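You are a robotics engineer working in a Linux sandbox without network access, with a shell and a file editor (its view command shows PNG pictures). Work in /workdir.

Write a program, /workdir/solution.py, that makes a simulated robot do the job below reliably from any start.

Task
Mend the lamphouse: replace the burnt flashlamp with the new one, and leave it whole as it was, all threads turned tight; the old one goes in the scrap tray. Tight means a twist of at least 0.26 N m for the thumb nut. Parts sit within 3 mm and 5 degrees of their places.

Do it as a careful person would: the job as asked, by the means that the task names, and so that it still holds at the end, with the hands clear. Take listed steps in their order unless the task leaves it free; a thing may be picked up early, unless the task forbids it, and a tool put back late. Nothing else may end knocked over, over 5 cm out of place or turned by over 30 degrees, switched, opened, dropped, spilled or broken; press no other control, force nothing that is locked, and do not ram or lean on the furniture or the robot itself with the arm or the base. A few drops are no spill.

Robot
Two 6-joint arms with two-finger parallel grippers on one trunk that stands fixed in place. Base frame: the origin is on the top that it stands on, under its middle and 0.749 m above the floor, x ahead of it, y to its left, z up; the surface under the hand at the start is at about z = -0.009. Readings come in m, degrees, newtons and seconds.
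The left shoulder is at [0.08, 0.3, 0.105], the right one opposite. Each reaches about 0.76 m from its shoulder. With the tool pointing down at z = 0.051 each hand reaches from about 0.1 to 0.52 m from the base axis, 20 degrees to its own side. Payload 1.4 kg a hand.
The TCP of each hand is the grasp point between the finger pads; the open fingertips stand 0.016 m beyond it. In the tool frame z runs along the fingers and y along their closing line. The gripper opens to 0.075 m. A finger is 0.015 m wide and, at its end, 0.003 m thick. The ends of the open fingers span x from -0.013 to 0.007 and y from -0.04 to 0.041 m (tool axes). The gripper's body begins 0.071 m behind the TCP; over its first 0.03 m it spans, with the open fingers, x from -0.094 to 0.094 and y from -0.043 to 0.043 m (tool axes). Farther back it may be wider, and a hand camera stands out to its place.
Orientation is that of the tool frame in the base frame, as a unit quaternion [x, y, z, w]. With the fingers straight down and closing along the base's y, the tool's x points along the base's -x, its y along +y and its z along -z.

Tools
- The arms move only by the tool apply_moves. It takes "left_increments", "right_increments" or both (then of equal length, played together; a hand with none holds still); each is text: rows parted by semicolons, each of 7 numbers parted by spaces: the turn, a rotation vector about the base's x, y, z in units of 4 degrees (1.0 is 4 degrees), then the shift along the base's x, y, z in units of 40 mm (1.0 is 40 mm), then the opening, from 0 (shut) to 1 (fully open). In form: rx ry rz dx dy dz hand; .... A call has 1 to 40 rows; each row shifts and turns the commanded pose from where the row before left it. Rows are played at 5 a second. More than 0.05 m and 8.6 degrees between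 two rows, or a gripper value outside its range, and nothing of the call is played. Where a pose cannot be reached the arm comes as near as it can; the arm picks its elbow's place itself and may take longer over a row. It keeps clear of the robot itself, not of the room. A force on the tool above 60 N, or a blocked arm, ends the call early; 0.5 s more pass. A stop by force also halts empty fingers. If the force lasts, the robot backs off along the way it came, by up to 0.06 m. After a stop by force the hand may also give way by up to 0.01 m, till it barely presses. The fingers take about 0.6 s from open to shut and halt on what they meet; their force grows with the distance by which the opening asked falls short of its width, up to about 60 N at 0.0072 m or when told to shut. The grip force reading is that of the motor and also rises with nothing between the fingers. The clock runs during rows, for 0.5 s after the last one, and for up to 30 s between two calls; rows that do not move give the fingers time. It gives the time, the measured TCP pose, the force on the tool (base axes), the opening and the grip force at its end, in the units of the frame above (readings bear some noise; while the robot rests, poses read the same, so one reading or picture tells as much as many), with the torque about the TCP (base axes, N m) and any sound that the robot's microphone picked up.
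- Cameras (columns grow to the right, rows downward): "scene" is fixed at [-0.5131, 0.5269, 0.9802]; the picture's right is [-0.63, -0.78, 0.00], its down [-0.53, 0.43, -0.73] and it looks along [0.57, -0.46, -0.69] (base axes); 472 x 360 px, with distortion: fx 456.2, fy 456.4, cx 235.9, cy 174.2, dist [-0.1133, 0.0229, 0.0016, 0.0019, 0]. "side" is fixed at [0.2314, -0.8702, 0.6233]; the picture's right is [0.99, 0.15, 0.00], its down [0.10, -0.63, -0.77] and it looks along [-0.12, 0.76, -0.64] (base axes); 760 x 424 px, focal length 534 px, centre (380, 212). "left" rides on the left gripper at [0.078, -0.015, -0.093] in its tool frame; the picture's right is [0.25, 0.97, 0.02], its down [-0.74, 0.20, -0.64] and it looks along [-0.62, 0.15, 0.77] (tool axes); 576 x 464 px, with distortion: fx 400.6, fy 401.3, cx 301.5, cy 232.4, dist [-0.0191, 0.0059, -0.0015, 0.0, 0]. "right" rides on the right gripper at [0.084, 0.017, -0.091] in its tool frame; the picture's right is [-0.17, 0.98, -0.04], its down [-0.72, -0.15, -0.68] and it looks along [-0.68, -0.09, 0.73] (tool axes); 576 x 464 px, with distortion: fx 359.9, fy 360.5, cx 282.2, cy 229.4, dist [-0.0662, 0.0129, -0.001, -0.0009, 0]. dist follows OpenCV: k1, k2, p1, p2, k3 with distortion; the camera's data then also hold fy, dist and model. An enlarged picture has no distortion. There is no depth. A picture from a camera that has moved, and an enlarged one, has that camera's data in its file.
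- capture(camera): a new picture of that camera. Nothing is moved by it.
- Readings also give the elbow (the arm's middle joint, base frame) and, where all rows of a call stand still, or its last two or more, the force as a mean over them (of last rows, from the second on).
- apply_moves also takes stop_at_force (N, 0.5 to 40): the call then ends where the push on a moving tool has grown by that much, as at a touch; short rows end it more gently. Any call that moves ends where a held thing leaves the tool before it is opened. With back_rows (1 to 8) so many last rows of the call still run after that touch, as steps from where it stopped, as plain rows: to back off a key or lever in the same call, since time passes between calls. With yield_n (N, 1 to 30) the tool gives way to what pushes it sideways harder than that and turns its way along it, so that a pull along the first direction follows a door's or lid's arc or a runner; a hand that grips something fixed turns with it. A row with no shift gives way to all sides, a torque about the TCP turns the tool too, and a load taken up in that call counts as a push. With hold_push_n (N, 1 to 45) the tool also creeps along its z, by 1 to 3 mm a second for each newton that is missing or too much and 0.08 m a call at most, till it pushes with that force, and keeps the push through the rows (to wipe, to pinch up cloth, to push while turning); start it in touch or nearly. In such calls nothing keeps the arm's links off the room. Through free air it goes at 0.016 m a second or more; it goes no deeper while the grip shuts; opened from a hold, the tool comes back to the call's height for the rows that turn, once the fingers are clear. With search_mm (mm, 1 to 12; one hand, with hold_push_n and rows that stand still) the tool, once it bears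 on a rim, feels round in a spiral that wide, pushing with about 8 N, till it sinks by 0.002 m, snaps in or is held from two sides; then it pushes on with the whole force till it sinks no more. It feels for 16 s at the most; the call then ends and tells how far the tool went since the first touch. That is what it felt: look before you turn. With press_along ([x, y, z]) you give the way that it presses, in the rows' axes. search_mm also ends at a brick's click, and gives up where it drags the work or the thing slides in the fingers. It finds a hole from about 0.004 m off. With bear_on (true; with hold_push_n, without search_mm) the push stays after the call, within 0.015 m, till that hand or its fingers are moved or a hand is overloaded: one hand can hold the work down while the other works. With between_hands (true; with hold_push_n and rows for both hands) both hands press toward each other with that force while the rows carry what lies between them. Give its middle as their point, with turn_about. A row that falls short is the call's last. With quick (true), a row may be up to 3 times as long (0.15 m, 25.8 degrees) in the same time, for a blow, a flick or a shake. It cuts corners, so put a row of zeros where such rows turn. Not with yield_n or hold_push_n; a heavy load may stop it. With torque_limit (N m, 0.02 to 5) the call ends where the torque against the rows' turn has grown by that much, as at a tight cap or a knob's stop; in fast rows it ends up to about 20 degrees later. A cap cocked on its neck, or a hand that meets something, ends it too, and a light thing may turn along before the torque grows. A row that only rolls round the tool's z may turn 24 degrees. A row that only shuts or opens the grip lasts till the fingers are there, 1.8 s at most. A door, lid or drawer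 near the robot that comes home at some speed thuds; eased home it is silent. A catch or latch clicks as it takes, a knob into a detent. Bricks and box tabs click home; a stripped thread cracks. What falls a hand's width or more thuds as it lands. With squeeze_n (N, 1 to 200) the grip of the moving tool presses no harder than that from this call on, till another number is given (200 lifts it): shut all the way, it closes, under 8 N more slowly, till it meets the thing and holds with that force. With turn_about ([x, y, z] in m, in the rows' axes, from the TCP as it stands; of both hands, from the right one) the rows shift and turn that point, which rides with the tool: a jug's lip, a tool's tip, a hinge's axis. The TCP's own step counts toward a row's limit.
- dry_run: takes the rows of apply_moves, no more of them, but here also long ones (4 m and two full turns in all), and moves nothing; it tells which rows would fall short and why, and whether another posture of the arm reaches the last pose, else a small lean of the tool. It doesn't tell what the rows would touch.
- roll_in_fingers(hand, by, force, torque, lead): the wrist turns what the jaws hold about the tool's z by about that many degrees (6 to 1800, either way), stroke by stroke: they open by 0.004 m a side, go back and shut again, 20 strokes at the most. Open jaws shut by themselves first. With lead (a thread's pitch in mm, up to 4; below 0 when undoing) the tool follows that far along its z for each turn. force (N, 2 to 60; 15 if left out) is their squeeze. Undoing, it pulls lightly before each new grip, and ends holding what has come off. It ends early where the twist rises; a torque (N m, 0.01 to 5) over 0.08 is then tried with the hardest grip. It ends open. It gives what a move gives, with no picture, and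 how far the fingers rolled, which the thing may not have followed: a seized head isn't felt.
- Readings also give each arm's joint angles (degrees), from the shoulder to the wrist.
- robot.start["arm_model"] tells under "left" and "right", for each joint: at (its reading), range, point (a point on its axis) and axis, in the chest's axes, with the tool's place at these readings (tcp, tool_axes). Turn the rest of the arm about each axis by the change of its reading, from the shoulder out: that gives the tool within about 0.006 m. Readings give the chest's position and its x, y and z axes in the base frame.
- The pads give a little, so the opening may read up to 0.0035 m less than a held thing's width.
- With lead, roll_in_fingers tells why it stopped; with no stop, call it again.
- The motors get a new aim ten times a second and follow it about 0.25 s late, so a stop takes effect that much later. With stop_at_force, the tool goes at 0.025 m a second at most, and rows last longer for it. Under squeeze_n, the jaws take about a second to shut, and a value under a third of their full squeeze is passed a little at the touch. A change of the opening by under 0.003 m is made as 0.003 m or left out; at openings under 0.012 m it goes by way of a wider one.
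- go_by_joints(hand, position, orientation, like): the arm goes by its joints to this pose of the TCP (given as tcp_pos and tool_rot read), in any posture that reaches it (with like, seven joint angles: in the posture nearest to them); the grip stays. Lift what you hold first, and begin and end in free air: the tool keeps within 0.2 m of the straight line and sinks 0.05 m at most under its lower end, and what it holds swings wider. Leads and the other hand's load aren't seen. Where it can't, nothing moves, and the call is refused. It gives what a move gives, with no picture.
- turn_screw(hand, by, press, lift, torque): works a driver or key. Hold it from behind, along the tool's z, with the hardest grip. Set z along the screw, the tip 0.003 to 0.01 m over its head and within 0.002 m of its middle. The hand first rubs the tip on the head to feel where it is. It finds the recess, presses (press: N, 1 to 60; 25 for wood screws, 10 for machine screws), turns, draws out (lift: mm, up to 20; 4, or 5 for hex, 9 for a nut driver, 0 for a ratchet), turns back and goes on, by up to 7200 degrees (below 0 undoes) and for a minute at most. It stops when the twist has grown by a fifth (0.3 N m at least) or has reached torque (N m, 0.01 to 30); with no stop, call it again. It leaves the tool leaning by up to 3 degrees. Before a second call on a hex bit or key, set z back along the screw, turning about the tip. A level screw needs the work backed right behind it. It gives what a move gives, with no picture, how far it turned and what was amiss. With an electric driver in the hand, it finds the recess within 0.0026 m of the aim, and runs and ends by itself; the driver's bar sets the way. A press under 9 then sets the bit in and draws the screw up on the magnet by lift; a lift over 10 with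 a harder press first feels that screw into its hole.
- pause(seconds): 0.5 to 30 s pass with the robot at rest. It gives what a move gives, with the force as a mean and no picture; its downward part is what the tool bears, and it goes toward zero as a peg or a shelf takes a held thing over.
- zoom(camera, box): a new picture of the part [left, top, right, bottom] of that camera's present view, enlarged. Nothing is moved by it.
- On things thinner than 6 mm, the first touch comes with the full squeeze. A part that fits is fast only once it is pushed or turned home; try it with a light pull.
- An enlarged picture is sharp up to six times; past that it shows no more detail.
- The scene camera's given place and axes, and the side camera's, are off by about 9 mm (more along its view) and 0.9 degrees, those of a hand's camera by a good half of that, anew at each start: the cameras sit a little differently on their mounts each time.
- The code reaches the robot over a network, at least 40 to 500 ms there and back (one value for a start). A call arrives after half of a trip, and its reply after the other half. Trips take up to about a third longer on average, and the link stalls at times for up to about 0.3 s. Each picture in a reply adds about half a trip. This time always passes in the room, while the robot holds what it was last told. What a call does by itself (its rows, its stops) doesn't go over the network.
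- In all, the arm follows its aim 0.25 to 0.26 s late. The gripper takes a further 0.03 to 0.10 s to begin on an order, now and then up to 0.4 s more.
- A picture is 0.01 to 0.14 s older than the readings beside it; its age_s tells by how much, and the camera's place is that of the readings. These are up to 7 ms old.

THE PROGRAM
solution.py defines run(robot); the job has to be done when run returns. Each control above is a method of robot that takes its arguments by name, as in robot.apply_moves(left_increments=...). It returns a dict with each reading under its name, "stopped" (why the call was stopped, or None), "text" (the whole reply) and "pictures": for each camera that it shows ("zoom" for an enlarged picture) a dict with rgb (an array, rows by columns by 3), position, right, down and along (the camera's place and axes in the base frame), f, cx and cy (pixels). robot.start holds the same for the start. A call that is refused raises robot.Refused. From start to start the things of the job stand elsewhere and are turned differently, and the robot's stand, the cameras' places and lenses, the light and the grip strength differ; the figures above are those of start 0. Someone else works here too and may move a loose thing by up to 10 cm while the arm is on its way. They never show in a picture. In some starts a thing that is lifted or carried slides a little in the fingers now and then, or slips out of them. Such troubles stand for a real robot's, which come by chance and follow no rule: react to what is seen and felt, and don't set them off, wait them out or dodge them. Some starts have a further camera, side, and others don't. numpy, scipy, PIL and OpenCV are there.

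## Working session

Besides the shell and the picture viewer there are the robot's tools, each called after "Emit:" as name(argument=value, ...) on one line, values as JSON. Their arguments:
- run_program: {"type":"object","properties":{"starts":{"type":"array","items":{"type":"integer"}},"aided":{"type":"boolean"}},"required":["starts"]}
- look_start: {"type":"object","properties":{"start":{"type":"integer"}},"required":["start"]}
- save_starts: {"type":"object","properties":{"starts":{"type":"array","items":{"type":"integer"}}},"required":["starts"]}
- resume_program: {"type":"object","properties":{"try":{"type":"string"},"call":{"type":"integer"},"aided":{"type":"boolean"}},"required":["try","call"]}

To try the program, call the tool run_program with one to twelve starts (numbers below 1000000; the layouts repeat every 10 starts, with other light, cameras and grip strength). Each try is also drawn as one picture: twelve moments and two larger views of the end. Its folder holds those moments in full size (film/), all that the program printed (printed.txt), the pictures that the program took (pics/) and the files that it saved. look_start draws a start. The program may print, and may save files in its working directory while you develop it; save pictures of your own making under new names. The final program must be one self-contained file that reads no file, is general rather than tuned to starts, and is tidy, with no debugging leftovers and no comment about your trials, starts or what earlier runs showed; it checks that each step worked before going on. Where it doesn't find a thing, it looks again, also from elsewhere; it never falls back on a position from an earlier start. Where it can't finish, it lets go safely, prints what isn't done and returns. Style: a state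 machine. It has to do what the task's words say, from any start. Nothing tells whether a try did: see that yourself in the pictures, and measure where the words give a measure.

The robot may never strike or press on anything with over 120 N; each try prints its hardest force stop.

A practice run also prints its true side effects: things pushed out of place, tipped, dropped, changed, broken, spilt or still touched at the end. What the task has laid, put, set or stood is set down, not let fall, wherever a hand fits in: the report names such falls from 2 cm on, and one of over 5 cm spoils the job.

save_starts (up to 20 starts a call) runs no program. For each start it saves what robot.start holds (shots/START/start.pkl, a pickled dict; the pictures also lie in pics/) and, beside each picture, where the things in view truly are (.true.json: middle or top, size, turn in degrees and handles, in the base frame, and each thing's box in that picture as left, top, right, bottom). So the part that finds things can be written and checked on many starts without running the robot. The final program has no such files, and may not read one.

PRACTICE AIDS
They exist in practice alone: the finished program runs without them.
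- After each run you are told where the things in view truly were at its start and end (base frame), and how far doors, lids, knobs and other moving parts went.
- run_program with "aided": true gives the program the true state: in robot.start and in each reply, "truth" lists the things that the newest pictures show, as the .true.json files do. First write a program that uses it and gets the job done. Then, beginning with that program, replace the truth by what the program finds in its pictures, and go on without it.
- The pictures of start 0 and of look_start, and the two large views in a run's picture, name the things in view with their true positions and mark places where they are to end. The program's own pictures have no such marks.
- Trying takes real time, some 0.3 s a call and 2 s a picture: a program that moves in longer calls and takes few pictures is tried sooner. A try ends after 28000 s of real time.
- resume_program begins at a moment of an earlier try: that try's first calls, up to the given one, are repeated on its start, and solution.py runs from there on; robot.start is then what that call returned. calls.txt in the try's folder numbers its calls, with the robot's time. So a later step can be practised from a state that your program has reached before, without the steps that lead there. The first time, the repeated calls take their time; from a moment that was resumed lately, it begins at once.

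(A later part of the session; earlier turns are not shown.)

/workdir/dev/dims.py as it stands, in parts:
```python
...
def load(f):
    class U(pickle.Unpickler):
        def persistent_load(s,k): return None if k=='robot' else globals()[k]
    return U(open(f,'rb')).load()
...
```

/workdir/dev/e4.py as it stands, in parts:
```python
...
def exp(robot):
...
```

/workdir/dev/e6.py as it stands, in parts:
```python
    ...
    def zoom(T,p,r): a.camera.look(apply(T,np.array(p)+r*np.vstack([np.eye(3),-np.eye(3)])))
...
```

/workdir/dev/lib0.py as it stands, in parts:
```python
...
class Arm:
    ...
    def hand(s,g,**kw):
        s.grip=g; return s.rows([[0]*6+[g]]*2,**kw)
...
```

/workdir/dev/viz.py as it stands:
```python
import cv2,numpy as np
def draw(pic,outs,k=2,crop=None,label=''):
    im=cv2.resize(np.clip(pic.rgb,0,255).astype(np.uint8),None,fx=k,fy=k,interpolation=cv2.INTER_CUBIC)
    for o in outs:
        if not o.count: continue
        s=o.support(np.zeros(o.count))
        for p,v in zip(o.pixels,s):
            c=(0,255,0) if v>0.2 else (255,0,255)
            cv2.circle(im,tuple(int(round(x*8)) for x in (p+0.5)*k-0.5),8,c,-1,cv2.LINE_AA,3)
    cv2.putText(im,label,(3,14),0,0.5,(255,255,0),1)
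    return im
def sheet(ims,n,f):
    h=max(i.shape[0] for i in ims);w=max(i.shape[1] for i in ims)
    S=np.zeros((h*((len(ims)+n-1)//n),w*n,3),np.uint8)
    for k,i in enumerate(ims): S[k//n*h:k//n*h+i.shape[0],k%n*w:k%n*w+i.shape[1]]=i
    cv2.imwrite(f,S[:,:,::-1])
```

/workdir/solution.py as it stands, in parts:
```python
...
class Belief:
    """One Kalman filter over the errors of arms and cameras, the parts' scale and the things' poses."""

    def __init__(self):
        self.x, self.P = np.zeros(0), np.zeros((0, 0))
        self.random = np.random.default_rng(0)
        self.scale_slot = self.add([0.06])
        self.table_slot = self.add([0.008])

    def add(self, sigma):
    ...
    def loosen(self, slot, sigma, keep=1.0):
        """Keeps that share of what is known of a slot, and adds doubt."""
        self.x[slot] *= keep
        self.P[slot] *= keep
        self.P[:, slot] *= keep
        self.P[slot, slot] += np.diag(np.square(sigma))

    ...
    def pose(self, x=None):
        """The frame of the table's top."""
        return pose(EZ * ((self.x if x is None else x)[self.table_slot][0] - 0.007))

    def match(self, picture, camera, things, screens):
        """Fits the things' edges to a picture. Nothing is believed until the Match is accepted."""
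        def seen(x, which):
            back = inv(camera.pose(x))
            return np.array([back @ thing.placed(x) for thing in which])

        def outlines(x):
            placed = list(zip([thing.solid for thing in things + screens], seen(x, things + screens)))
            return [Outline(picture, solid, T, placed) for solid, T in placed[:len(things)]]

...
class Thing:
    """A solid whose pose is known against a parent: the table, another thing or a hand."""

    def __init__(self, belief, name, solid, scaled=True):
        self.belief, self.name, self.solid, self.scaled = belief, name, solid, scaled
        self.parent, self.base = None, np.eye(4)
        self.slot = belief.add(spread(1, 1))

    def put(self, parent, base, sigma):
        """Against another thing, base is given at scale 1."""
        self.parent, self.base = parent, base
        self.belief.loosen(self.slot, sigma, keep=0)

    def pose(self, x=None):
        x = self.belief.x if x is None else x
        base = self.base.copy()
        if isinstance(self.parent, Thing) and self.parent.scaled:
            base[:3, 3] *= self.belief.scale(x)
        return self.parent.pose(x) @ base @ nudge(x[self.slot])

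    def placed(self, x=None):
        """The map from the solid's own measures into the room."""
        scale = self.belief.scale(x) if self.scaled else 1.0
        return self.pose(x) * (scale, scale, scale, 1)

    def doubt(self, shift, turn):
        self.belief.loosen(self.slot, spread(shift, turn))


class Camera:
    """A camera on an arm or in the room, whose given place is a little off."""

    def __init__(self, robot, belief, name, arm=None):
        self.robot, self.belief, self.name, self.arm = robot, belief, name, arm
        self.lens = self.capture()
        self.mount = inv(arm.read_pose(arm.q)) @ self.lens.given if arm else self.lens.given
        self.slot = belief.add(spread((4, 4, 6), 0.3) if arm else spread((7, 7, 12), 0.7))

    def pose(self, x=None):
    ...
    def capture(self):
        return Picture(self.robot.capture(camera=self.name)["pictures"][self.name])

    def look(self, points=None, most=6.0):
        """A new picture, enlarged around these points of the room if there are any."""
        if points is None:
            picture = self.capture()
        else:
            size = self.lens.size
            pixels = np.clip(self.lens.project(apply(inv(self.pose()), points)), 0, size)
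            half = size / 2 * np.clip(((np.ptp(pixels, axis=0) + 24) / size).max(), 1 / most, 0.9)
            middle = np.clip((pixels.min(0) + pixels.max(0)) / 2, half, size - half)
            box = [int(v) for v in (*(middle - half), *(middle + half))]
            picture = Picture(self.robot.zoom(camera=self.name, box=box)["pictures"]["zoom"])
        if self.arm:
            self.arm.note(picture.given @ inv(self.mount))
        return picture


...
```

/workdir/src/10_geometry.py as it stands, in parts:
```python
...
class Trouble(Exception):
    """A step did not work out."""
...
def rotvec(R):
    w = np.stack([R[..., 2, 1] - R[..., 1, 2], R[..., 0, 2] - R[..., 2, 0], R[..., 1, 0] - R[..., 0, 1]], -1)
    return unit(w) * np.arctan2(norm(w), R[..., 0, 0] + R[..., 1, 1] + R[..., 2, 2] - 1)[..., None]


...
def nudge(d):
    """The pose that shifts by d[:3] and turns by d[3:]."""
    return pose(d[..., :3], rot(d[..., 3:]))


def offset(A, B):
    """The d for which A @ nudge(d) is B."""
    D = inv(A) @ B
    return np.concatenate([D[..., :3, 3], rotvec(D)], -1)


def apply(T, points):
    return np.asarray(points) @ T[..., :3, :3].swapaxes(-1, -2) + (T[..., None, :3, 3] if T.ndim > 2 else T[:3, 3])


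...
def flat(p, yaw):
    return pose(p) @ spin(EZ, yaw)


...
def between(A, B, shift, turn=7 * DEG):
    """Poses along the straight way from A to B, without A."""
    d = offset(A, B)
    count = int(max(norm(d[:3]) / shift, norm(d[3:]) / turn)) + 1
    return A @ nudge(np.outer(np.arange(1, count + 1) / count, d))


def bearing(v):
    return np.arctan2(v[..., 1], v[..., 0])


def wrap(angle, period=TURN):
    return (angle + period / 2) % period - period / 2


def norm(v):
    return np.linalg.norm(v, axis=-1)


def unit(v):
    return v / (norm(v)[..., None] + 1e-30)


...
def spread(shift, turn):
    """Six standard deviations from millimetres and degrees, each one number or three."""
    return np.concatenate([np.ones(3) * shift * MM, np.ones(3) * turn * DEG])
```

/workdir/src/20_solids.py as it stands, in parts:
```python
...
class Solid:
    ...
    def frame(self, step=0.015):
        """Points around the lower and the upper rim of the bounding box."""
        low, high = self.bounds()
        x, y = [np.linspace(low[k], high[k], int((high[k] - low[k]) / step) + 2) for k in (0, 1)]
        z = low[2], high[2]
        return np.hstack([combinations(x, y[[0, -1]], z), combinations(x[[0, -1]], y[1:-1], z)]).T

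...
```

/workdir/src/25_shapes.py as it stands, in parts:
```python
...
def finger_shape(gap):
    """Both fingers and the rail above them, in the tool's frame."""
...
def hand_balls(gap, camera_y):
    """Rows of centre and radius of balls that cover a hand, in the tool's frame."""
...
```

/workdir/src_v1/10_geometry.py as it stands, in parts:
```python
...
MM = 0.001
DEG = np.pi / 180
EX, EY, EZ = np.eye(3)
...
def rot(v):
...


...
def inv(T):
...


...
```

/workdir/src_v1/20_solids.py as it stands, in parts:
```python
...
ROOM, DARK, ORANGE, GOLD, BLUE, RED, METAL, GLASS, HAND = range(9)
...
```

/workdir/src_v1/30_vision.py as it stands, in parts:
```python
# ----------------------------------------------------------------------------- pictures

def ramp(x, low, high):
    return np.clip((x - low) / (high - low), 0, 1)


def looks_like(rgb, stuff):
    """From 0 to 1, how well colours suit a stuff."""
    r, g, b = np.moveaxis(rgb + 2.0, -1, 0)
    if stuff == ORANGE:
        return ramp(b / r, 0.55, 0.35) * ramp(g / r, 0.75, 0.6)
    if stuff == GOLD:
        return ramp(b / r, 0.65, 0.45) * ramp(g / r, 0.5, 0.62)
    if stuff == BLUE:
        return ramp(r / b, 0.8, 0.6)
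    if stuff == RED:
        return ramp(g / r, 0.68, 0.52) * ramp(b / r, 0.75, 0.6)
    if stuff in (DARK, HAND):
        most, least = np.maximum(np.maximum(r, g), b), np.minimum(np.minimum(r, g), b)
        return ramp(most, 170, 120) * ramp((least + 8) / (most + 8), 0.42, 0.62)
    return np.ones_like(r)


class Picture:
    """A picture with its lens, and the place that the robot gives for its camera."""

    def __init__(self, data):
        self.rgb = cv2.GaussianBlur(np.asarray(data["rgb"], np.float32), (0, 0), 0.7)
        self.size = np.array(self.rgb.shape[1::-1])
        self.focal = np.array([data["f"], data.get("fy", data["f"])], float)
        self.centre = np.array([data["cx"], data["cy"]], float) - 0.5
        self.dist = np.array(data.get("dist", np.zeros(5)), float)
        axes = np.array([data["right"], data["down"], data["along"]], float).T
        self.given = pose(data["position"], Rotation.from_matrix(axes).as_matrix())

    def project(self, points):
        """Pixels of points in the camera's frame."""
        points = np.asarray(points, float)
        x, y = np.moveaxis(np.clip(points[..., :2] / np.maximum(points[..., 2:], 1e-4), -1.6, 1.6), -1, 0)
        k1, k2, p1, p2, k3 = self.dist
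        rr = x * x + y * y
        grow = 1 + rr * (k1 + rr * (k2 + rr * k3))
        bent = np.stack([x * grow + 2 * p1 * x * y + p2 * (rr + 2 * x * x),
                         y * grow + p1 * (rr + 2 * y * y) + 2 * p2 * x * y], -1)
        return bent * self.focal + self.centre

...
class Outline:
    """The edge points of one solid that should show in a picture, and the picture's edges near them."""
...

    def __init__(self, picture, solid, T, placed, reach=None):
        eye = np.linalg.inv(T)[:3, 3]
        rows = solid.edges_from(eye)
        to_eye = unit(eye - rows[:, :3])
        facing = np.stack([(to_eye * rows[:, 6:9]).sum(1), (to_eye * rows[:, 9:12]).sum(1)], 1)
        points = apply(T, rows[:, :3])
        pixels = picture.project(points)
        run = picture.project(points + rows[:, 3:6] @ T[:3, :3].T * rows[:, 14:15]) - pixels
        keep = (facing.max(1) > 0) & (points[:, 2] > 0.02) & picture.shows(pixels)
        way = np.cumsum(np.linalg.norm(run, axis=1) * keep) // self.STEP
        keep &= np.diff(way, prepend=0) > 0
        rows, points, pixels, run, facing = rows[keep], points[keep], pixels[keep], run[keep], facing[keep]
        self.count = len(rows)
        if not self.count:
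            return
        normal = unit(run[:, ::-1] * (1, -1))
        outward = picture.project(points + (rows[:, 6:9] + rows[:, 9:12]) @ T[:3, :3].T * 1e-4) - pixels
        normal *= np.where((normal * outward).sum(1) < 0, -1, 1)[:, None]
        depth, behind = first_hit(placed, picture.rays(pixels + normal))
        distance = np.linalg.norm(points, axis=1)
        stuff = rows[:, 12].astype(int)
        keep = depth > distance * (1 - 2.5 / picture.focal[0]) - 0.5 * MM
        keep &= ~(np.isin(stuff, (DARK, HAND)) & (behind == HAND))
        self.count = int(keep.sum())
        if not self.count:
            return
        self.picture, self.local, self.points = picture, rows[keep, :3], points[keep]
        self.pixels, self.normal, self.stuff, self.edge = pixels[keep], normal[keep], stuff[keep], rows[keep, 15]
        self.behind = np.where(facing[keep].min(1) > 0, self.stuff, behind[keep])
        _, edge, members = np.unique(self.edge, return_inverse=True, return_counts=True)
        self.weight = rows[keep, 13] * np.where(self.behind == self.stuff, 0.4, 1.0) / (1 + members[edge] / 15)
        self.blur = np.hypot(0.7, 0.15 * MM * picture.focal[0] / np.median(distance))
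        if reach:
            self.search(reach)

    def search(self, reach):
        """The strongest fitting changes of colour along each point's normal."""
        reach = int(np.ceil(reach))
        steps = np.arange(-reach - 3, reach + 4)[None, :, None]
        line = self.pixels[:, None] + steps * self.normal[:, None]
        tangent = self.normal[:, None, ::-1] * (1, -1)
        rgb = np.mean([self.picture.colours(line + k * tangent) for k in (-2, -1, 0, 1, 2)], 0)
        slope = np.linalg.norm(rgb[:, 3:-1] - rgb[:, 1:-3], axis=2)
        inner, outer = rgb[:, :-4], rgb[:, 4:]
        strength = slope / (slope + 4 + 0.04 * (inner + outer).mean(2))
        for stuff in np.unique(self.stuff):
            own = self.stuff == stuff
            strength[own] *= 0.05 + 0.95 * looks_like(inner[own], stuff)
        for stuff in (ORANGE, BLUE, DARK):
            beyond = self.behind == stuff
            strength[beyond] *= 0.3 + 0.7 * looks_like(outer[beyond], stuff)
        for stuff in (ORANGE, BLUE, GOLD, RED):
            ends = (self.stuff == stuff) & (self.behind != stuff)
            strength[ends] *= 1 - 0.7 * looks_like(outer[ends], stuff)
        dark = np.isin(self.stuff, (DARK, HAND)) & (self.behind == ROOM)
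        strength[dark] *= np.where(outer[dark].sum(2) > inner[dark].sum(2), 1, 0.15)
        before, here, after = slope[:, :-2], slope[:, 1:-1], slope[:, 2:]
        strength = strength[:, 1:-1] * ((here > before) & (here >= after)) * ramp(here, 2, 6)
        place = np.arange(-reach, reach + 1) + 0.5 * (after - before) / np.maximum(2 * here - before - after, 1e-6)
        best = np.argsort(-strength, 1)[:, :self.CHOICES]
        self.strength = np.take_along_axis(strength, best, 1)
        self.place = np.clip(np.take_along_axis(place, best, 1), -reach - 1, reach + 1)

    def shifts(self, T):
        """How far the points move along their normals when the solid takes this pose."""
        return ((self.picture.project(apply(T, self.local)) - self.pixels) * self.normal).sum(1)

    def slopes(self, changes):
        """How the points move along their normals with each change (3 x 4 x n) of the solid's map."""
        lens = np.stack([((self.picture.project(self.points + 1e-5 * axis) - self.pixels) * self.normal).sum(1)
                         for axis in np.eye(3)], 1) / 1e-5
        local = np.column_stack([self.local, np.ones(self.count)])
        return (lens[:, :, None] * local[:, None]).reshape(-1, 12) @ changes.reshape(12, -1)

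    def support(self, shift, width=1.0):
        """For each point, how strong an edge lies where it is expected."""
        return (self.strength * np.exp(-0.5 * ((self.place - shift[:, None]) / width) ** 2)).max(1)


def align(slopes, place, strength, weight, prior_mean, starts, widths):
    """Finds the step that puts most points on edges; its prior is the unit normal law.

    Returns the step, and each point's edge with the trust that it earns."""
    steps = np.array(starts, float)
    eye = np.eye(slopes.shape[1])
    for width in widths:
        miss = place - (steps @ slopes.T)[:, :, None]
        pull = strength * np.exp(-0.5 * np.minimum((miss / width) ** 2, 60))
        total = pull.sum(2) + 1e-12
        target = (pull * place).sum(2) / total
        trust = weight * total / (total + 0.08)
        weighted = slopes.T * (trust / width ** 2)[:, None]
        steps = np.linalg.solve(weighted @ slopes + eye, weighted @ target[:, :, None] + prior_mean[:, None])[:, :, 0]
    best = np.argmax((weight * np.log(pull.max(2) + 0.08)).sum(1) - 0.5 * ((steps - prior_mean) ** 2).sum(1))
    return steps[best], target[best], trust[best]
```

```bash
cd /workdir && python3 - <<'EOF'
import re
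s=open('src/30_vision.py').read()
a=s.index('def ramp'); b=s.index('    def project')
s=s[:a]+'''def looks_like(rgb, stuff):
    """From 0 to 1, how well colours suit a stuff."""
    r, g, b = np.moveaxis(rgb + 2.0, -1, 0)
    if stuff == ORANGE:
        return ramp(b / r, 0.55, 0.35) * ramp(g / r, 0.75, 0.6) * ramp((g - b) / r, 0.05, 0.13)
    if stuff == GOLD:
        return ramp(b / r, 0.68, 0.48) * ramp(g / r, 0.52, 0.64)
    if stuff == BLUE:
        return ramp(r / b, 0.78, 0.58)
    if stuff == RED:
        return ramp(g / r, 0.68, 0.52) * ramp(b / r, 0.75, 0.6) * ramp((g - b) / r, 0.19, 0.11)
    if stuff in (DARK, HAND):
        most, least = np.maximum(np.maximum(r, g), b), np.minimum(np.minimum(r, g), b)
        return ramp(most, 170, 120) * ramp((least + 8) / (most + 8), 0.42, 0.62)
    return np.ones_like(r)


class Picture:
    """A picture with its lens, and the place that the robot gives for its camera."""

    def __init__(self, data, gain=None):
        rgb = np.asarray(data["rgb"], np.float32)
        if gain is None:
            level = np.percentile(rgb, 75, axis=(0, 1))
            gain = 170 / np.clip(level, 0.94 * level.mean(), 1.06 * level.mean())
        self.gain = np.float32(gain)
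        self.rgb = cv2.GaussianBlur(rgb * self.gain, (0, 0), 0.7)
        self.size = np.array(self.rgb.shape[1::-1])
        self.focal = np.array([data["f"], data.get("fy", data["f"])], float)
        self.centre = np.array([data["cx"], data["cy"]], float) - 0.5
        self.dist = np.array(data.get("dist", np.zeros(5)), float)
        axes = np.array([data["right"], data["down"], data["along"]], float).T
        self.given = pose(data["position"], Rotation.from_matrix(axes).as_matrix())

'''+s[b:]
s=s.replace('''        self.behind = np.where(facing[keep].min(1) > 0, self.stuff, behind[keep])
        _, edge, members = np.unique(self.edge, return_inverse=True, return_counts=True)
        self.weight = rows[keep, 13] * np.where(self.behind == self.stuff, 0.4, 1.0) / (1 + members[edge] / 15)
''','''        self.behind = np.where(facing[keep].min(1) > 0, self.stuff, behind[keep])
        self.lengthwise = np.abs(rows[keep, 3]) > 0.7
        _, edge, members = np.unique(self.edge, return_inverse=True, return_counts=True)
        self.weight = rows[keep, 13] * np.where(self.behind == self.stuff, 0.4, 1.0) / (1 + members[edge] / 15)
        self.stuff[(facing[keep].max(1) < 0.35) & np.isin(self.stuff, (GOLD, ORANGE, BLUE, RED))] = PLAIN
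''')
s=s.replace('np.linalg.norm(run, axis=1)','norm(run)').replace('np.linalg.norm(points, axis=1)','norm(points)').replace('np.linalg.norm(rgb[:, 3:-1] - rgb[:, 1:-3], axis=2)','norm(rgb[:, 3:-1] - rgb[:, 1:-3])')
s=s.replace(', placed, reach=None):',', placed):').replace('''        if reach:
            self.search(reach)
''','')
a=s.index('    def shifts'); b=s.index('    def slopes'); s=s[:a]+s[b:]
a=s.index('    def support'); b=s.index('def align')
s=s[:a]+'''    def support(self):
        """From 0 to 1 for each point, whether an edge lies where it is expected."""
        self.search(3 * self.blur)
        return ramp((self.strength * np.exp(-0.5 * (self.place / self.blur) ** 2)).max(1), 0.1, 0.3)


'''+s[b:]
open('src/30_vision.py','w').write(s)
EOF
cat > src/40_belief.py <<'EOF'
# ----------------------------------------------------------------------------- what the robot believes

class Belief:
    """One Kalman filter over the errors of arms and cameras, the parts' scale and the things' poses."""

    def __init__(self):
        self.x, self.P = np.zeros(0), np.zeros((0, 0))
        self.random = np.random.default_rng(0)
        self.scale_slot = self.add([0.06])
        self.table_slot = self.add([0.008])

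    def add(self, sigma):
        slot = slice(len(self.x), len(self.x) + len(sigma))
        self.x, self.P = np.pad(self.x, (0, len(sigma))), np.pad(self.P, (0, len(sigma)))
        self.loosen(slot, sigma)
        return slot

    def loosen(self, slot, sigma, keep=1.0):
        """Keeps that share of what is known of a slot, and adds doubt."""
        self.x, self.P = self.x.copy(), self.P.copy()
        self.x[slot] *= keep
        self.P[slot] *= keep
        self.P[:, slot] *= keep
        self.P[slot, slot] += np.diag(np.square(sigma))

    def value(self, slot, x=None):
        return (self.x if x is None else x)[..., slot]

    def scale(self, x=None):
        return 1 + self.value(self.scale_slot, x)[..., 0]

    def pose(self, x=None):
        """The frame of the table's top."""
        return pose(EZ * (self.value(self.table_slot, x) - 0.007))

    def match(self, picture, camera, things, screens):
        """Fits the things' edges to a picture. Nothing is believed until the Match is accepted."""
        def seen(x, which):
            back = inv(camera.pose(x))
            return np.array([back @ thing.placed(x) for thing in which])

        def outlines(x):
            placed = list(zip([thing.solid for thing in things + screens], seen(x, things + screens)))
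            return [Outline(picture, solid, T, placed) for solid, T in placed[:len(things)]]

        root = np.linalg.cholesky(self.P + 1e-14 * np.eye(len(self.x)))
        z, reach = np.zeros(len(self.x)), None
        while True:
            x = self.x + root @ z
            lines = outlines(x)
            shown = [k for k, line in enumerate(lines) if line.count]
            if sum(line.count for line in lines) < 12:
                return Match(self, things, lines)
            changes = np.moveaxis(seen(x + 1e-3 * root.T, things) - seen(x, things)[:, None], 1, -1)[:, :3] / 1e-3
            slopes = np.vstack([lines[k].slopes(changes[k]) for k in shown])
            blur = np.mean([lines[k].blur for k in shown])
            reach = reach / 2.2 if reach else np.clip(2.5 * np.percentile(norm(slopes), 85), 6 * blur, 80)
            for k in shown:
                lines[k].search(max(reach, 3 * blur))
            place, strength, weight = [np.concatenate([getattr(lines[k], name) for k in shown])
                                       for name in ("place", "strength", "weight")]
            ways = np.linalg.eigh(slopes.T @ slopes)[1][:, -6 * len(shown):]
            slopes = slopes @ ways
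            starts = self.random.normal(size=(int(2 * reach) if reach > 4 * blur else 0, ways.shape[1]))
            starts *= np.minimum(1.2, 0.4 * reach / np.sqrt(np.square(starts @ slopes.T).mean(1)))[:, None]
            step, trust = align(slopes, place, strength, weight, -z @ ways,
                                np.vstack([np.zeros(ways.shape[1]), starts]),
                                np.geomspace(max(reach / 4, blur), max(reach / 25, blur), 14))
            z = z + ways @ step
            if reach < 3 * blur:
                break
        x = self.x + root @ z
        known = ways @ ((slopes.T * (0.5 * trust / blur ** 2)) @ slopes) @ ways.T
        return Match(self, things, outlines(x), x, root @ np.linalg.solve(np.eye(len(z)) + known, root.T), norm(z))


class Match:
    """A fit to one picture: the belief it leads to, and which of the expected edges were found."""

    def __init__(self, belief, things, lines, x=None, P=None, surprise=0.0):
        self.belief, self.lines, self.x, self.P, self.surprise = belief, lines, x, P, surprise
        self.tally = {thing: np.zeros((2, 2)) for thing in things}
        for thing, line in zip(things, lines):
            if line.count and x is not None:
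                groups = np.stack([line.lengthwise, ~line.lengthwise], 1)
                self.tally[thing] = np.array([line.weight * line.support(), line.weight]) @ groups

    def count(self, *things):
        """The edges found and expected, each lengthwise and crosswise."""
        return sum(self.tally[thing] for thing in things or self.tally)

    def share(self, *things):
        found, expected = self.count(*things)
        return ((found + 3 * found.sum() / (expected.sum() + 0.5)) / (expected + 3)).min()

    def merit(self):
        found, expected = self.count().sum(1)
        return 2 * found - expected

    def good(self, least):
        return self.share() >= least and self.surprise < 7

    def accept(self):
        self.belief.x, self.belief.P = self.x, (self.P + self.P.T) / 2


class Thing:
    """A solid whose pose is known against a parent: the table, another thing or a hand.

    Without a parent it has yet to be found. Its mark is the patch of colour by which it is
    sought: stuff, length, width and height over the table."""

    def __init__(self, belief, name, solid, mark=None, scaled=True):
        self.belief, self.name, self.solid, self.mark, self.scaled = belief, name, solid, mark, scaled
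        self.parent, self.base = None, np.eye(4)
        self.slot = belief.add(spread(1, 1))

    def put(self, parent, base, sigma):
        """Against a thing of the lamphouse's scale, base is given at scale 1."""
        self.parent, self.base = parent, base
        self.belief.loosen(self.slot, sigma, keep=0)

    def doubt(self, shift, turn):
        self.belief.loosen(self.slot, spread(shift, turn))

    def scale(self, x=None):
        return self.belief.scale(x) ** self.scaled

    def spot(self, base, x=None):
        """The pose in the room of a place on this thing."""
        return self.pose(x) @ pose(np.multiply.outer(self.scale(x), base[..., :3, 3]), base[..., :3, :3])

    def pose(self, x=None):
        origin = self.parent.spot(self.base, x) if isinstance(self.parent, Thing) else self.parent.pose(x) @ self.base
        return origin @ nudge(self.belief.value(self.slot, x))

    def placed(self, x=None):
        """The map from the solid's own measures into the room."""
        return self.pose(x) @ pose(R=np.multiply.outer(self.scale(x), np.eye(3)))

    def rim(self, step=0.015):
        return apply(self.placed(), self.solid.frame(step))

    def lowest(self):
        """The thing at the bottom of the pile that this one is in."""
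        return self.parent.lowest() if isinstance(self.parent, Thing) else self


class Camera:
    """A camera on an arm or in the room, whose given place is a little off."""

    def __init__(self, robot, belief, name, arm=None):
        self.robot, self.belief, self.name, self.arm = robot, belief, name, arm
        self.lens = Picture(robot.capture(camera=name)["pictures"][name])
        self.mount = inv(arm.read_pose(arm.q)) @ self.lens.given if arm else self.lens.given
        self.slot = belief.add(spread((4, 4, 6), 0.3) if arm else spread((7, 7, 12), 0.7))

    def pose(self, x=None, q=None):
        bracket = self.arm.pose(x, q) @ inv(Arm.TO_FINGERS) if self.arm else np.eye(4)
        return bracket @ self.mount @ nudge(self.belief.value(self.slot, x))

    def shoot(self, points=None):
        """A new picture, enlarged around these points of the room if there are any."""
        if points is None:
            data = self.robot.capture(camera=self.name)["pictures"][self.name]
        else:
            size = self.lens.size
            pixels = np.clip(self.lens.project(apply(inv(self.pose()), points)), 0, size)
            half = size / 2 * np.clip(((np.ptp(pixels, axis=0) + 30) / size).max(), 1 / 6, 0.9)
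            middle = np.clip((pixels.min(0) + pixels.max(0)) / 2, half, size - half)
            box = [int(v) for v in (*(middle - half), *(middle + half))]
            data = self.robot.zoom(camera=self.name, box=box)["pictures"]["zoom"]
        picture = Picture(data, self.lens.gain)
        if self.arm:
            self.arm.note(picture.given @ inv(self.mount))
        return picture


EOF
sed -i 's/    return steps\[best\], target\[best\], trust\[best\]/    return steps[best], trust[best]/; s/Returns the step, and each point.s edge with the trust that it earns/Returns the step, and the trust that each point earns/' src/30_vision.py
cat > src/50_arm.py <<'EOF'
# ----------------------------------------------------------------------------- the arms

OPEN = 0.075


class Arm:
    """One arm. A read pose is what its motors tell; pose() is where the fingers are believed to be.

    The joints are soft and have friction, so they come to rest short of their aim."""

    TO_FINGERS = pose((0, 0.0005, -0.0034))
    SLACK = np.array([0.18, 0, 0, 0.05, 0.08, 0.05]) * DEG
    PLAY = np.array([0.12, 0.06, 0.06, 0.12, 0.12, 0.12]) * DEG
    WOBBLE = spread(0.25, 0.06)

    def __init__(self, robot, belief, side):
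        self.robot, self.belief, self.side, self.name = robot, belief, side, side + " hand"
        model = robot.start["arm_model"][side]
        self.joints = [k for k, axis in enumerate(model["axis"]) if np.any(axis)]
        chest = np.array(robot.start["chest position"]).round(3)
        self.axes = unit(np.array(model["axis"])[self.joints])
        self.points = np.array(model["point"])[self.joints] + chest
        self.origin = np.array(model["at"])[self.joints] * DEG
        self.limits = np.array(model["range"])[self.joints] * DEG
        self.tool = pose(model["tcp"] + chest, Rotation.from_matrix(np.array(model["tool_axes"]).T).as_matrix())
        self.base = self.points[0] * (1, 1, 0)
        self.zero_slot = belief.add(np.array([1.5, 1, 1, 2, 2, 2]) * DEG)
        self.gain_slot = belief.add([0.005, 0.015, 0.015, 0.015, 0.008, 0.003])
        self.slack_slot = belief.add(np.array([0.06, 0.03, 0.03, 0.07, 0.07, 0.07]) * DEG)
        self.base_slot = belief.add(spread((1, 1, 3), 0.15))
        self.tool_slot = belief.add(spread(1, 0.15))
        self.play_slot = belief.add(self.PLAY)
        self.wobble_slot = belief.add(self.WOBBLE)
        self.q, self.heading, self.sag, self.held = self.origin, np.zeros(6), np.zeros(6), None
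        self.take(robot.start)
        self.asked, self.squeeze = self.gap, None
        self.reaim()
        self.camera = Camera(robot, belief, side, self)

    # Where things are for given joint angles

    def links(self, q):
        """How each link has moved from its place in the arm's model."""
        R = rot((q - self.origin)[..., None] * self.axes)
        moved = pose(self.points - (R @ self.points[..., None])[..., 0], R)
        for k in range(1, 6):
            moved[..., k, :, :] = moved[..., k - 1, :, :] @ moved[..., k, :, :]
        return moved

    def true_links(self, x=None, q=None):
        q, value = self.q if q is None else q, self.belief.value
        true = (q + value(self.zero_slot, x) + value(self.gain_slot, x) * (q - self.origin) + value(self.play_slot, x)
                - (self.SLACK + value(self.slack_slot, x)) * self.heading)
        foot = pose(self.base) @ nudge(value(self.base_slot, x)) @ pose(-self.base)
        return foot[..., None, :, :] @ self.links(true)

    def read_pose(self, q):
        return self.links(q)[..., -1, :, :] @ self.tool

    def fingers(self, x=None):
        value = self.belief.value
        return self.tool @ self.TO_FINGERS @ nudge(value(self.tool_slot, x) + value(self.wobble_slot, x))

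    def pose(self, x=None, q=None):
        return self.true_links(x, q)[..., -1, :, :] @ self.fingers(x)

    placed = pose

    def solve(self, target, q=None, read=False):
        """The joint readings that bring the fingers to poses; far beyond the limits where there are none."""
        if q is None:
            way, sense = bearing(target[..., :3, 3] - self.base), self.axes[0, 2]
            roll = wrap(bearing(target[..., 0]) - way - np.pi)
            q = np.stack(np.broadcast_arrays(sense * way, 0.2, 1.7, 1.2, np.pi / 2, -sense * roll), -1)
        tool = self.tool if read else self.fingers()
        for _ in range(14):
            links = self.links(q) if read else self.true_links(q=q)
            T = links[..., -1, :, :] @ tool
            miss = np.concatenate([(target - T)[..., :3, 3], rotvec(target @ inv(T))], -1)
            there = np.abs(miss).max(-1, keepdims=True) < 2e-5
            if there.all():
                break
            axes = (links[..., :3, :3] @ self.axes[..., None])[..., 0]
            points = (links[..., :3, :3] @ self.points[..., None])[..., 0] + links[..., :3, 3]
            J = np.concatenate([np.cross(axes, T[..., None, :3, 3] - points), axes], -1)
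            step = np.linalg.solve(J @ J.swapaxes(-1, -2) + 1e-6 * np.eye(6), J @ miss[..., None])[..., 0]
            q = q + step / np.maximum(1, np.abs(step).max(-1, keepdims=True) / 0.5)
        return np.where(there, q, TURN)

    def leeway(self, q):
        """The angle that is left to the nearest joint limit."""
        return np.minimum(q - self.limits[:, 0], self.limits[:, 1] - q).min(-1)

    def within_limits(self, q, margin):
        return np.clip(q, self.limits[:, 0] + margin, self.limits[:, 1] - margin)

    def limb(self, q, link, count):
        """Points along the upper arm (link 1) or the forearm (link 2)."""
        return apply(self.true_links(q=q)[..., link, :, :], np.linspace(*self.points[link:link + 2], count))

    def balls(self, gap=None):
        return hand_balls(max(self.gap, self.asked) if gap is None else gap, self.camera.mount[1, 3])

    def hold(self):
        """The pose of the held thing in the tool's frame."""
        return inv(self.pose()) @ self.held.pose()

    def pressure(self):
        """How far the aim lies below the tool."""
        return (self.read_pose(self.q) - self.read_pose(self.aim))[2, 3]

    # Readings

    def note(self, read):
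        self.passes(self.solve(read, self.q, read=True))

    def passes(self, q):
        self.heading = np.clip(self.heading + (q - self.q) / (0.2 * DEG), -1, 1)
        self.q = q

    def take(self, reply, lead_in=None):
        """Takes in the readings of a reply; lead_in is the way that the joints last went."""
        def reading(name):
            return reply[f"{self.side}_{name}"]

        q = self.solve(pose(reading("tcp_pos"), Rotation.from_quat(reading("tool_rot")).as_matrix()),
                       np.array(reading("joint angles"))[self.joints] * DEG, read=True)
        keep = 0.95 * np.exp(-np.abs(q - self.q).max() / (25 * DEG))
        self.belief.loosen(self.play_slot, self.PLAY * np.sqrt(1 - keep ** 2), keep)
        self.belief.loosen(self.wobble_slot, self.WOBBLE * np.sqrt(1 - keep ** 2), keep)
        self.belief.loosen(self.zero_slot, np.full(6, 0.005 * DEG))
        if lead_in is not None:
            self.passes(q - lead_in)
        self.passes(q)
        self.gap, self.twist = reading("finger_gap"), reading("ft_torque")[2]
        self.solid = finger_shape(self.gap)

    # Moves

    def rows(self, aims, gaps):
        """The text for rows of joint angles and openings, from the present aim on."""
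        T = self.read_pose(np.vstack([self.aim, aims]))
        rows = np.column_stack([rotvec(T[1:] @ inv(T[:-1])) / (4 * DEG), np.diff(T[:, :3, 3], axis=0) / 0.04,
                                np.clip(np.broadcast_to(gaps, len(aims)) / OPEN, 0, 1)])
        return {f"{self.side}_increments": "; ".join(" ".join(f"{v:.5f}" for v in row) for row in rows)}

    def play(self, aims, gaps=None, **options):
        """Plays rows of joint angles and openings. Tells why the robot stopped, or None."""
        aims = self.within_limits(np.array(aims), 0.6 * DEG)
        gaps = np.broadcast_to(self.asked if gaps is None else gaps, len(aims))
        for first in range(0, len(aims), 40):
            some = slice(first, first + 40)
            reply = self.robot.apply_moves(**self.rows(aims[some], gaps[some]), **options)
            last_way = aims[some][-1] - aims[some][-4:][0]
            self.take(reply, last_way * (np.abs(last_way) > DEG))
            self.aim, self.asked = aims[some][-1], gaps[some][-1]
            if reply["stopped"] or any("out of reach" in key for key in reply):
                self.aim, self.adrift = self.q, True
                return reply["stopped"] or "out of reach"
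        return None

    def refuses(self, path):
        """Whether the robot would fall short anywhere along a path of joint angles."""
        reply = self.robot.dry_run(**self.rows(path[::-1][::len(path) // 40 + 1][::-1], self.asked))
        return any("fall short" in key for key in reply)

    def reaim(self):
        """In free air: makes the aim known again after a stopped call."""
        angles = np.zeros(7)
        angles[self.joints] = self.q / DEG
        self.aim, self.adrift, here = self.q, False, self.read_pose(self.q)
        try:
            self.take(self.robot.go_by_joints(hand=self.side, position=here[:3, 3].tolist(), like=angles.tolist(),
                                              orientation=Rotation.from_matrix(here[:3, :3]).as_quat().tolist()))
        except self.robot.Refused:
            self.adrift = True

    def trace(self, poses):
        """Joint angles along poses of the fingers."""
        path = self.solve(poses)
        if self.leeway(path).min() < -DEG:
            raise Trouble(f"the {self.name} can't reach")
        return path

    def follow(self, path, **options):
        """Goes along joint angles through free air."""
        fading = np.clip(1 - np.arange(1, len(path) + 1) / 3, 0, 1)[:, None]
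        aims = path + self.sag + fading * (self.aim - self.q - self.sag)
        stopped = self.play(np.vstack([aims, path[-1] + self.sag]), **options)
        if stopped:
            raise Trouble(f"the {self.name} was stopped: {stopped}")

    def move(self, target, pace=0.015, **options):
        """Goes straight to a pose, by pace metres a row."""
        self.follow(self.trace(between(self.pose(), target, pace)), **options)

    def steer(self, target, pace=0.005, free=True):
        """Goes straight to a pose and keeps the aim ahead by what the joints lag.

        In free air, a joint that has to turn back is relieved of its lead at once."""
        path = self.trace(between(self.pose(), target, pace, 4 * DEG))
        lead, miss = self.aim - self.q, path[-1] - self.q
        if free:
            lead = np.where((miss * (lead - self.sag) < 0) & (np.abs(miss) > 0.04 * DEG), self.sag, lead)
        stopped = self.play(np.vstack([path, path[-1]]) + np.clip(lead, -3.5 * DEG, 3.5 * DEG))
        if stopped:
            raise Trouble(f"the {self.name} was stopped: {stopped}")

    def settle(self, target, within=0.5 * MM, tries=6):
        """In free air: creeps on against the joints' friction till the fingers are over or at the target."""
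        for _ in range(tries):
            miss = offset(self.pose(), target) * (1, 1, 0.5, 0.03, 0.04, 0.08)
            if max(norm(miss[:3]), norm(miss[3:])) < within:
                return
            self.steer(target)

    def grip(self, gap, **options):
        self.play([self.aim] * 2, gap, **options)


EOF
cat > dev/off.py <<'EOF'
import sys,glob,pickle,time,json
sys.path.insert(0,'/workdir/dev')
for f in sorted(glob.glob('/workdir/src/[1-9]*.py')): exec(compile(open(f).read(),f,'exec'))
from viz import *
np.set_printoptions(precision=2,suppress=True,linewidth=200)
def tru(s,name):
    for f in glob.glob(f'/workdir/shots/{s}/pics/*.true.json'):
        ts=[t for t in json.load(open(f))['things'] if t['name']==name and t['centre'][0]<.45]
        if ts: return ts[0]
def tpose(t): return flat((*t['centre'][:2],t['foot_top_z'][0]),t['yaw']*DEG)
EOF
sed -i 's/s=o.support(np.zeros(o.count))/s=o.support()/' dev/viz.py; python3 dev/off.py; cat runs/011_start5/calls.txt | head -8; python3 - <<'EOF'
import pickle
L=pickle.load(open('/workdir/runs/011_start5/log.pkl','rb'))
for n,k,r in L[1:3]: print(n,k,{a:b for a,b in r.items() if a not in('truth','pictures','text')})
EOF
```

```text
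1 0.1 s capture
2 1.9 s apply_moves
3 2.9 s apply_moves
4 2.9 s capture
5 4.4 s apply_moves
6 4.5 s capture
7 5.9 s apply_moves
8 9.5 s apply_moves
go_by_joints {'hand': 'left', 'position': [0.2396001306641747, 0.2477995731097556, 0.12680064381062786], 'like': [17.395561530704413, -11.280562952645951, 0.0, 113.93506384148985, 74.9069277013101, 89.9070637562079, -5.339611163530742], 'orientation': [0.19703247713079464, 0.9801673293905819, -0.003002300303571647, 0.021004655291731927]} {'stopped': None, 'time_s': 129.8, 'left_tcp_pos': [0.2397, 0.2479, 0.1268], 'left_tool_rot': [0.196, 0.98, -0.004, 0.02], 'left_force': [-0.7, -0.8, 0.3], 'left_ft_torque': [-0.01, -0.01, 0.0], 'left_finger_gap': 0.0504, 'left_grasp_force': 0.1, 'left_joint angles': [17.2, -11.2, 0.0, 113.9, 74.9, 89.8, -5.4], 'left_elbow': [0.0299, 0.309, 0.3639], 'right_tcp_pos': [0.3971, -0.2952, 0.1201], 'right_tool_rot': [0.0, 1.0, 0.003, -0.016], 'right_force': [-0.4, -0.4, -0.3], 'right_ft_torque': [-0.04, 0.0, 0.0], 'right_finger_gap': 0.0749, 'right_grasp_force': 0.0, 'right_joint angles': [0.6, 26.3, 0.0, 73.5, 82.0, 89.6, 0.5], 'right_elbow': [0.1971, -0.2989, 0.3418], 'chest position': [-0.0001, 0.0, 0.1052], 'chest axes': [[1.0, 0.0, 0.0], [0.0, 1.0, 0.0], [0.0, 0.0, 1.0]]}
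apply_moves {'left_increments': '0.00000 0.00000 0.00000 0.01250 0.00000 0.00000 0.66667'} {'stopped': None, 'time_s': 130.6, 'left_tcp_pos': [0.2398, 0.2479, 0.1267], 'left_tool_rot': [0.197, 0.98, -0.004, 0.02], 'left_force': [0.3, 0.6, -1.0], 'left_ft_torque': [0.02, -0.04, -0.01], 'left_finger_gap': 0.0504, 'left_grasp_force': 0.1, 'left_joint angles': [17.2, -11.2, 0.0, 113.9, 74.9, 89.8, -5.5], 'left_elbow': [0.0299, 0.309, 0.3639], 'right_tcp_pos': [0.3971, -0.2952, 0.1201], 'right_tool_rot': [0.0, 1.0, 0.003, -0.016], 'right_force': [-0.5, 0.0, -0.2], 'right_ft_torque': [0.01, 0.02, 0.02], 'right_finger_gap': 0.0749, 'right_grasp_force': 0.1, 'right_joint angles': [0.6, 26.3, 0.0, 73.5, 82.0, 89.6, 0.5], 'right_elbow': [0.1971, -0.2989, 0.3418], "left joints allow a turn about the tool's z of": [120.0, -130.0], 'chest position': [-0.0001, 0.0, 0.1052], 'chest axes': [[1.0, 0.0, 0.0], [0.0, 1.0, 0.0], [0.0, 0.0, 1.0]]}
```

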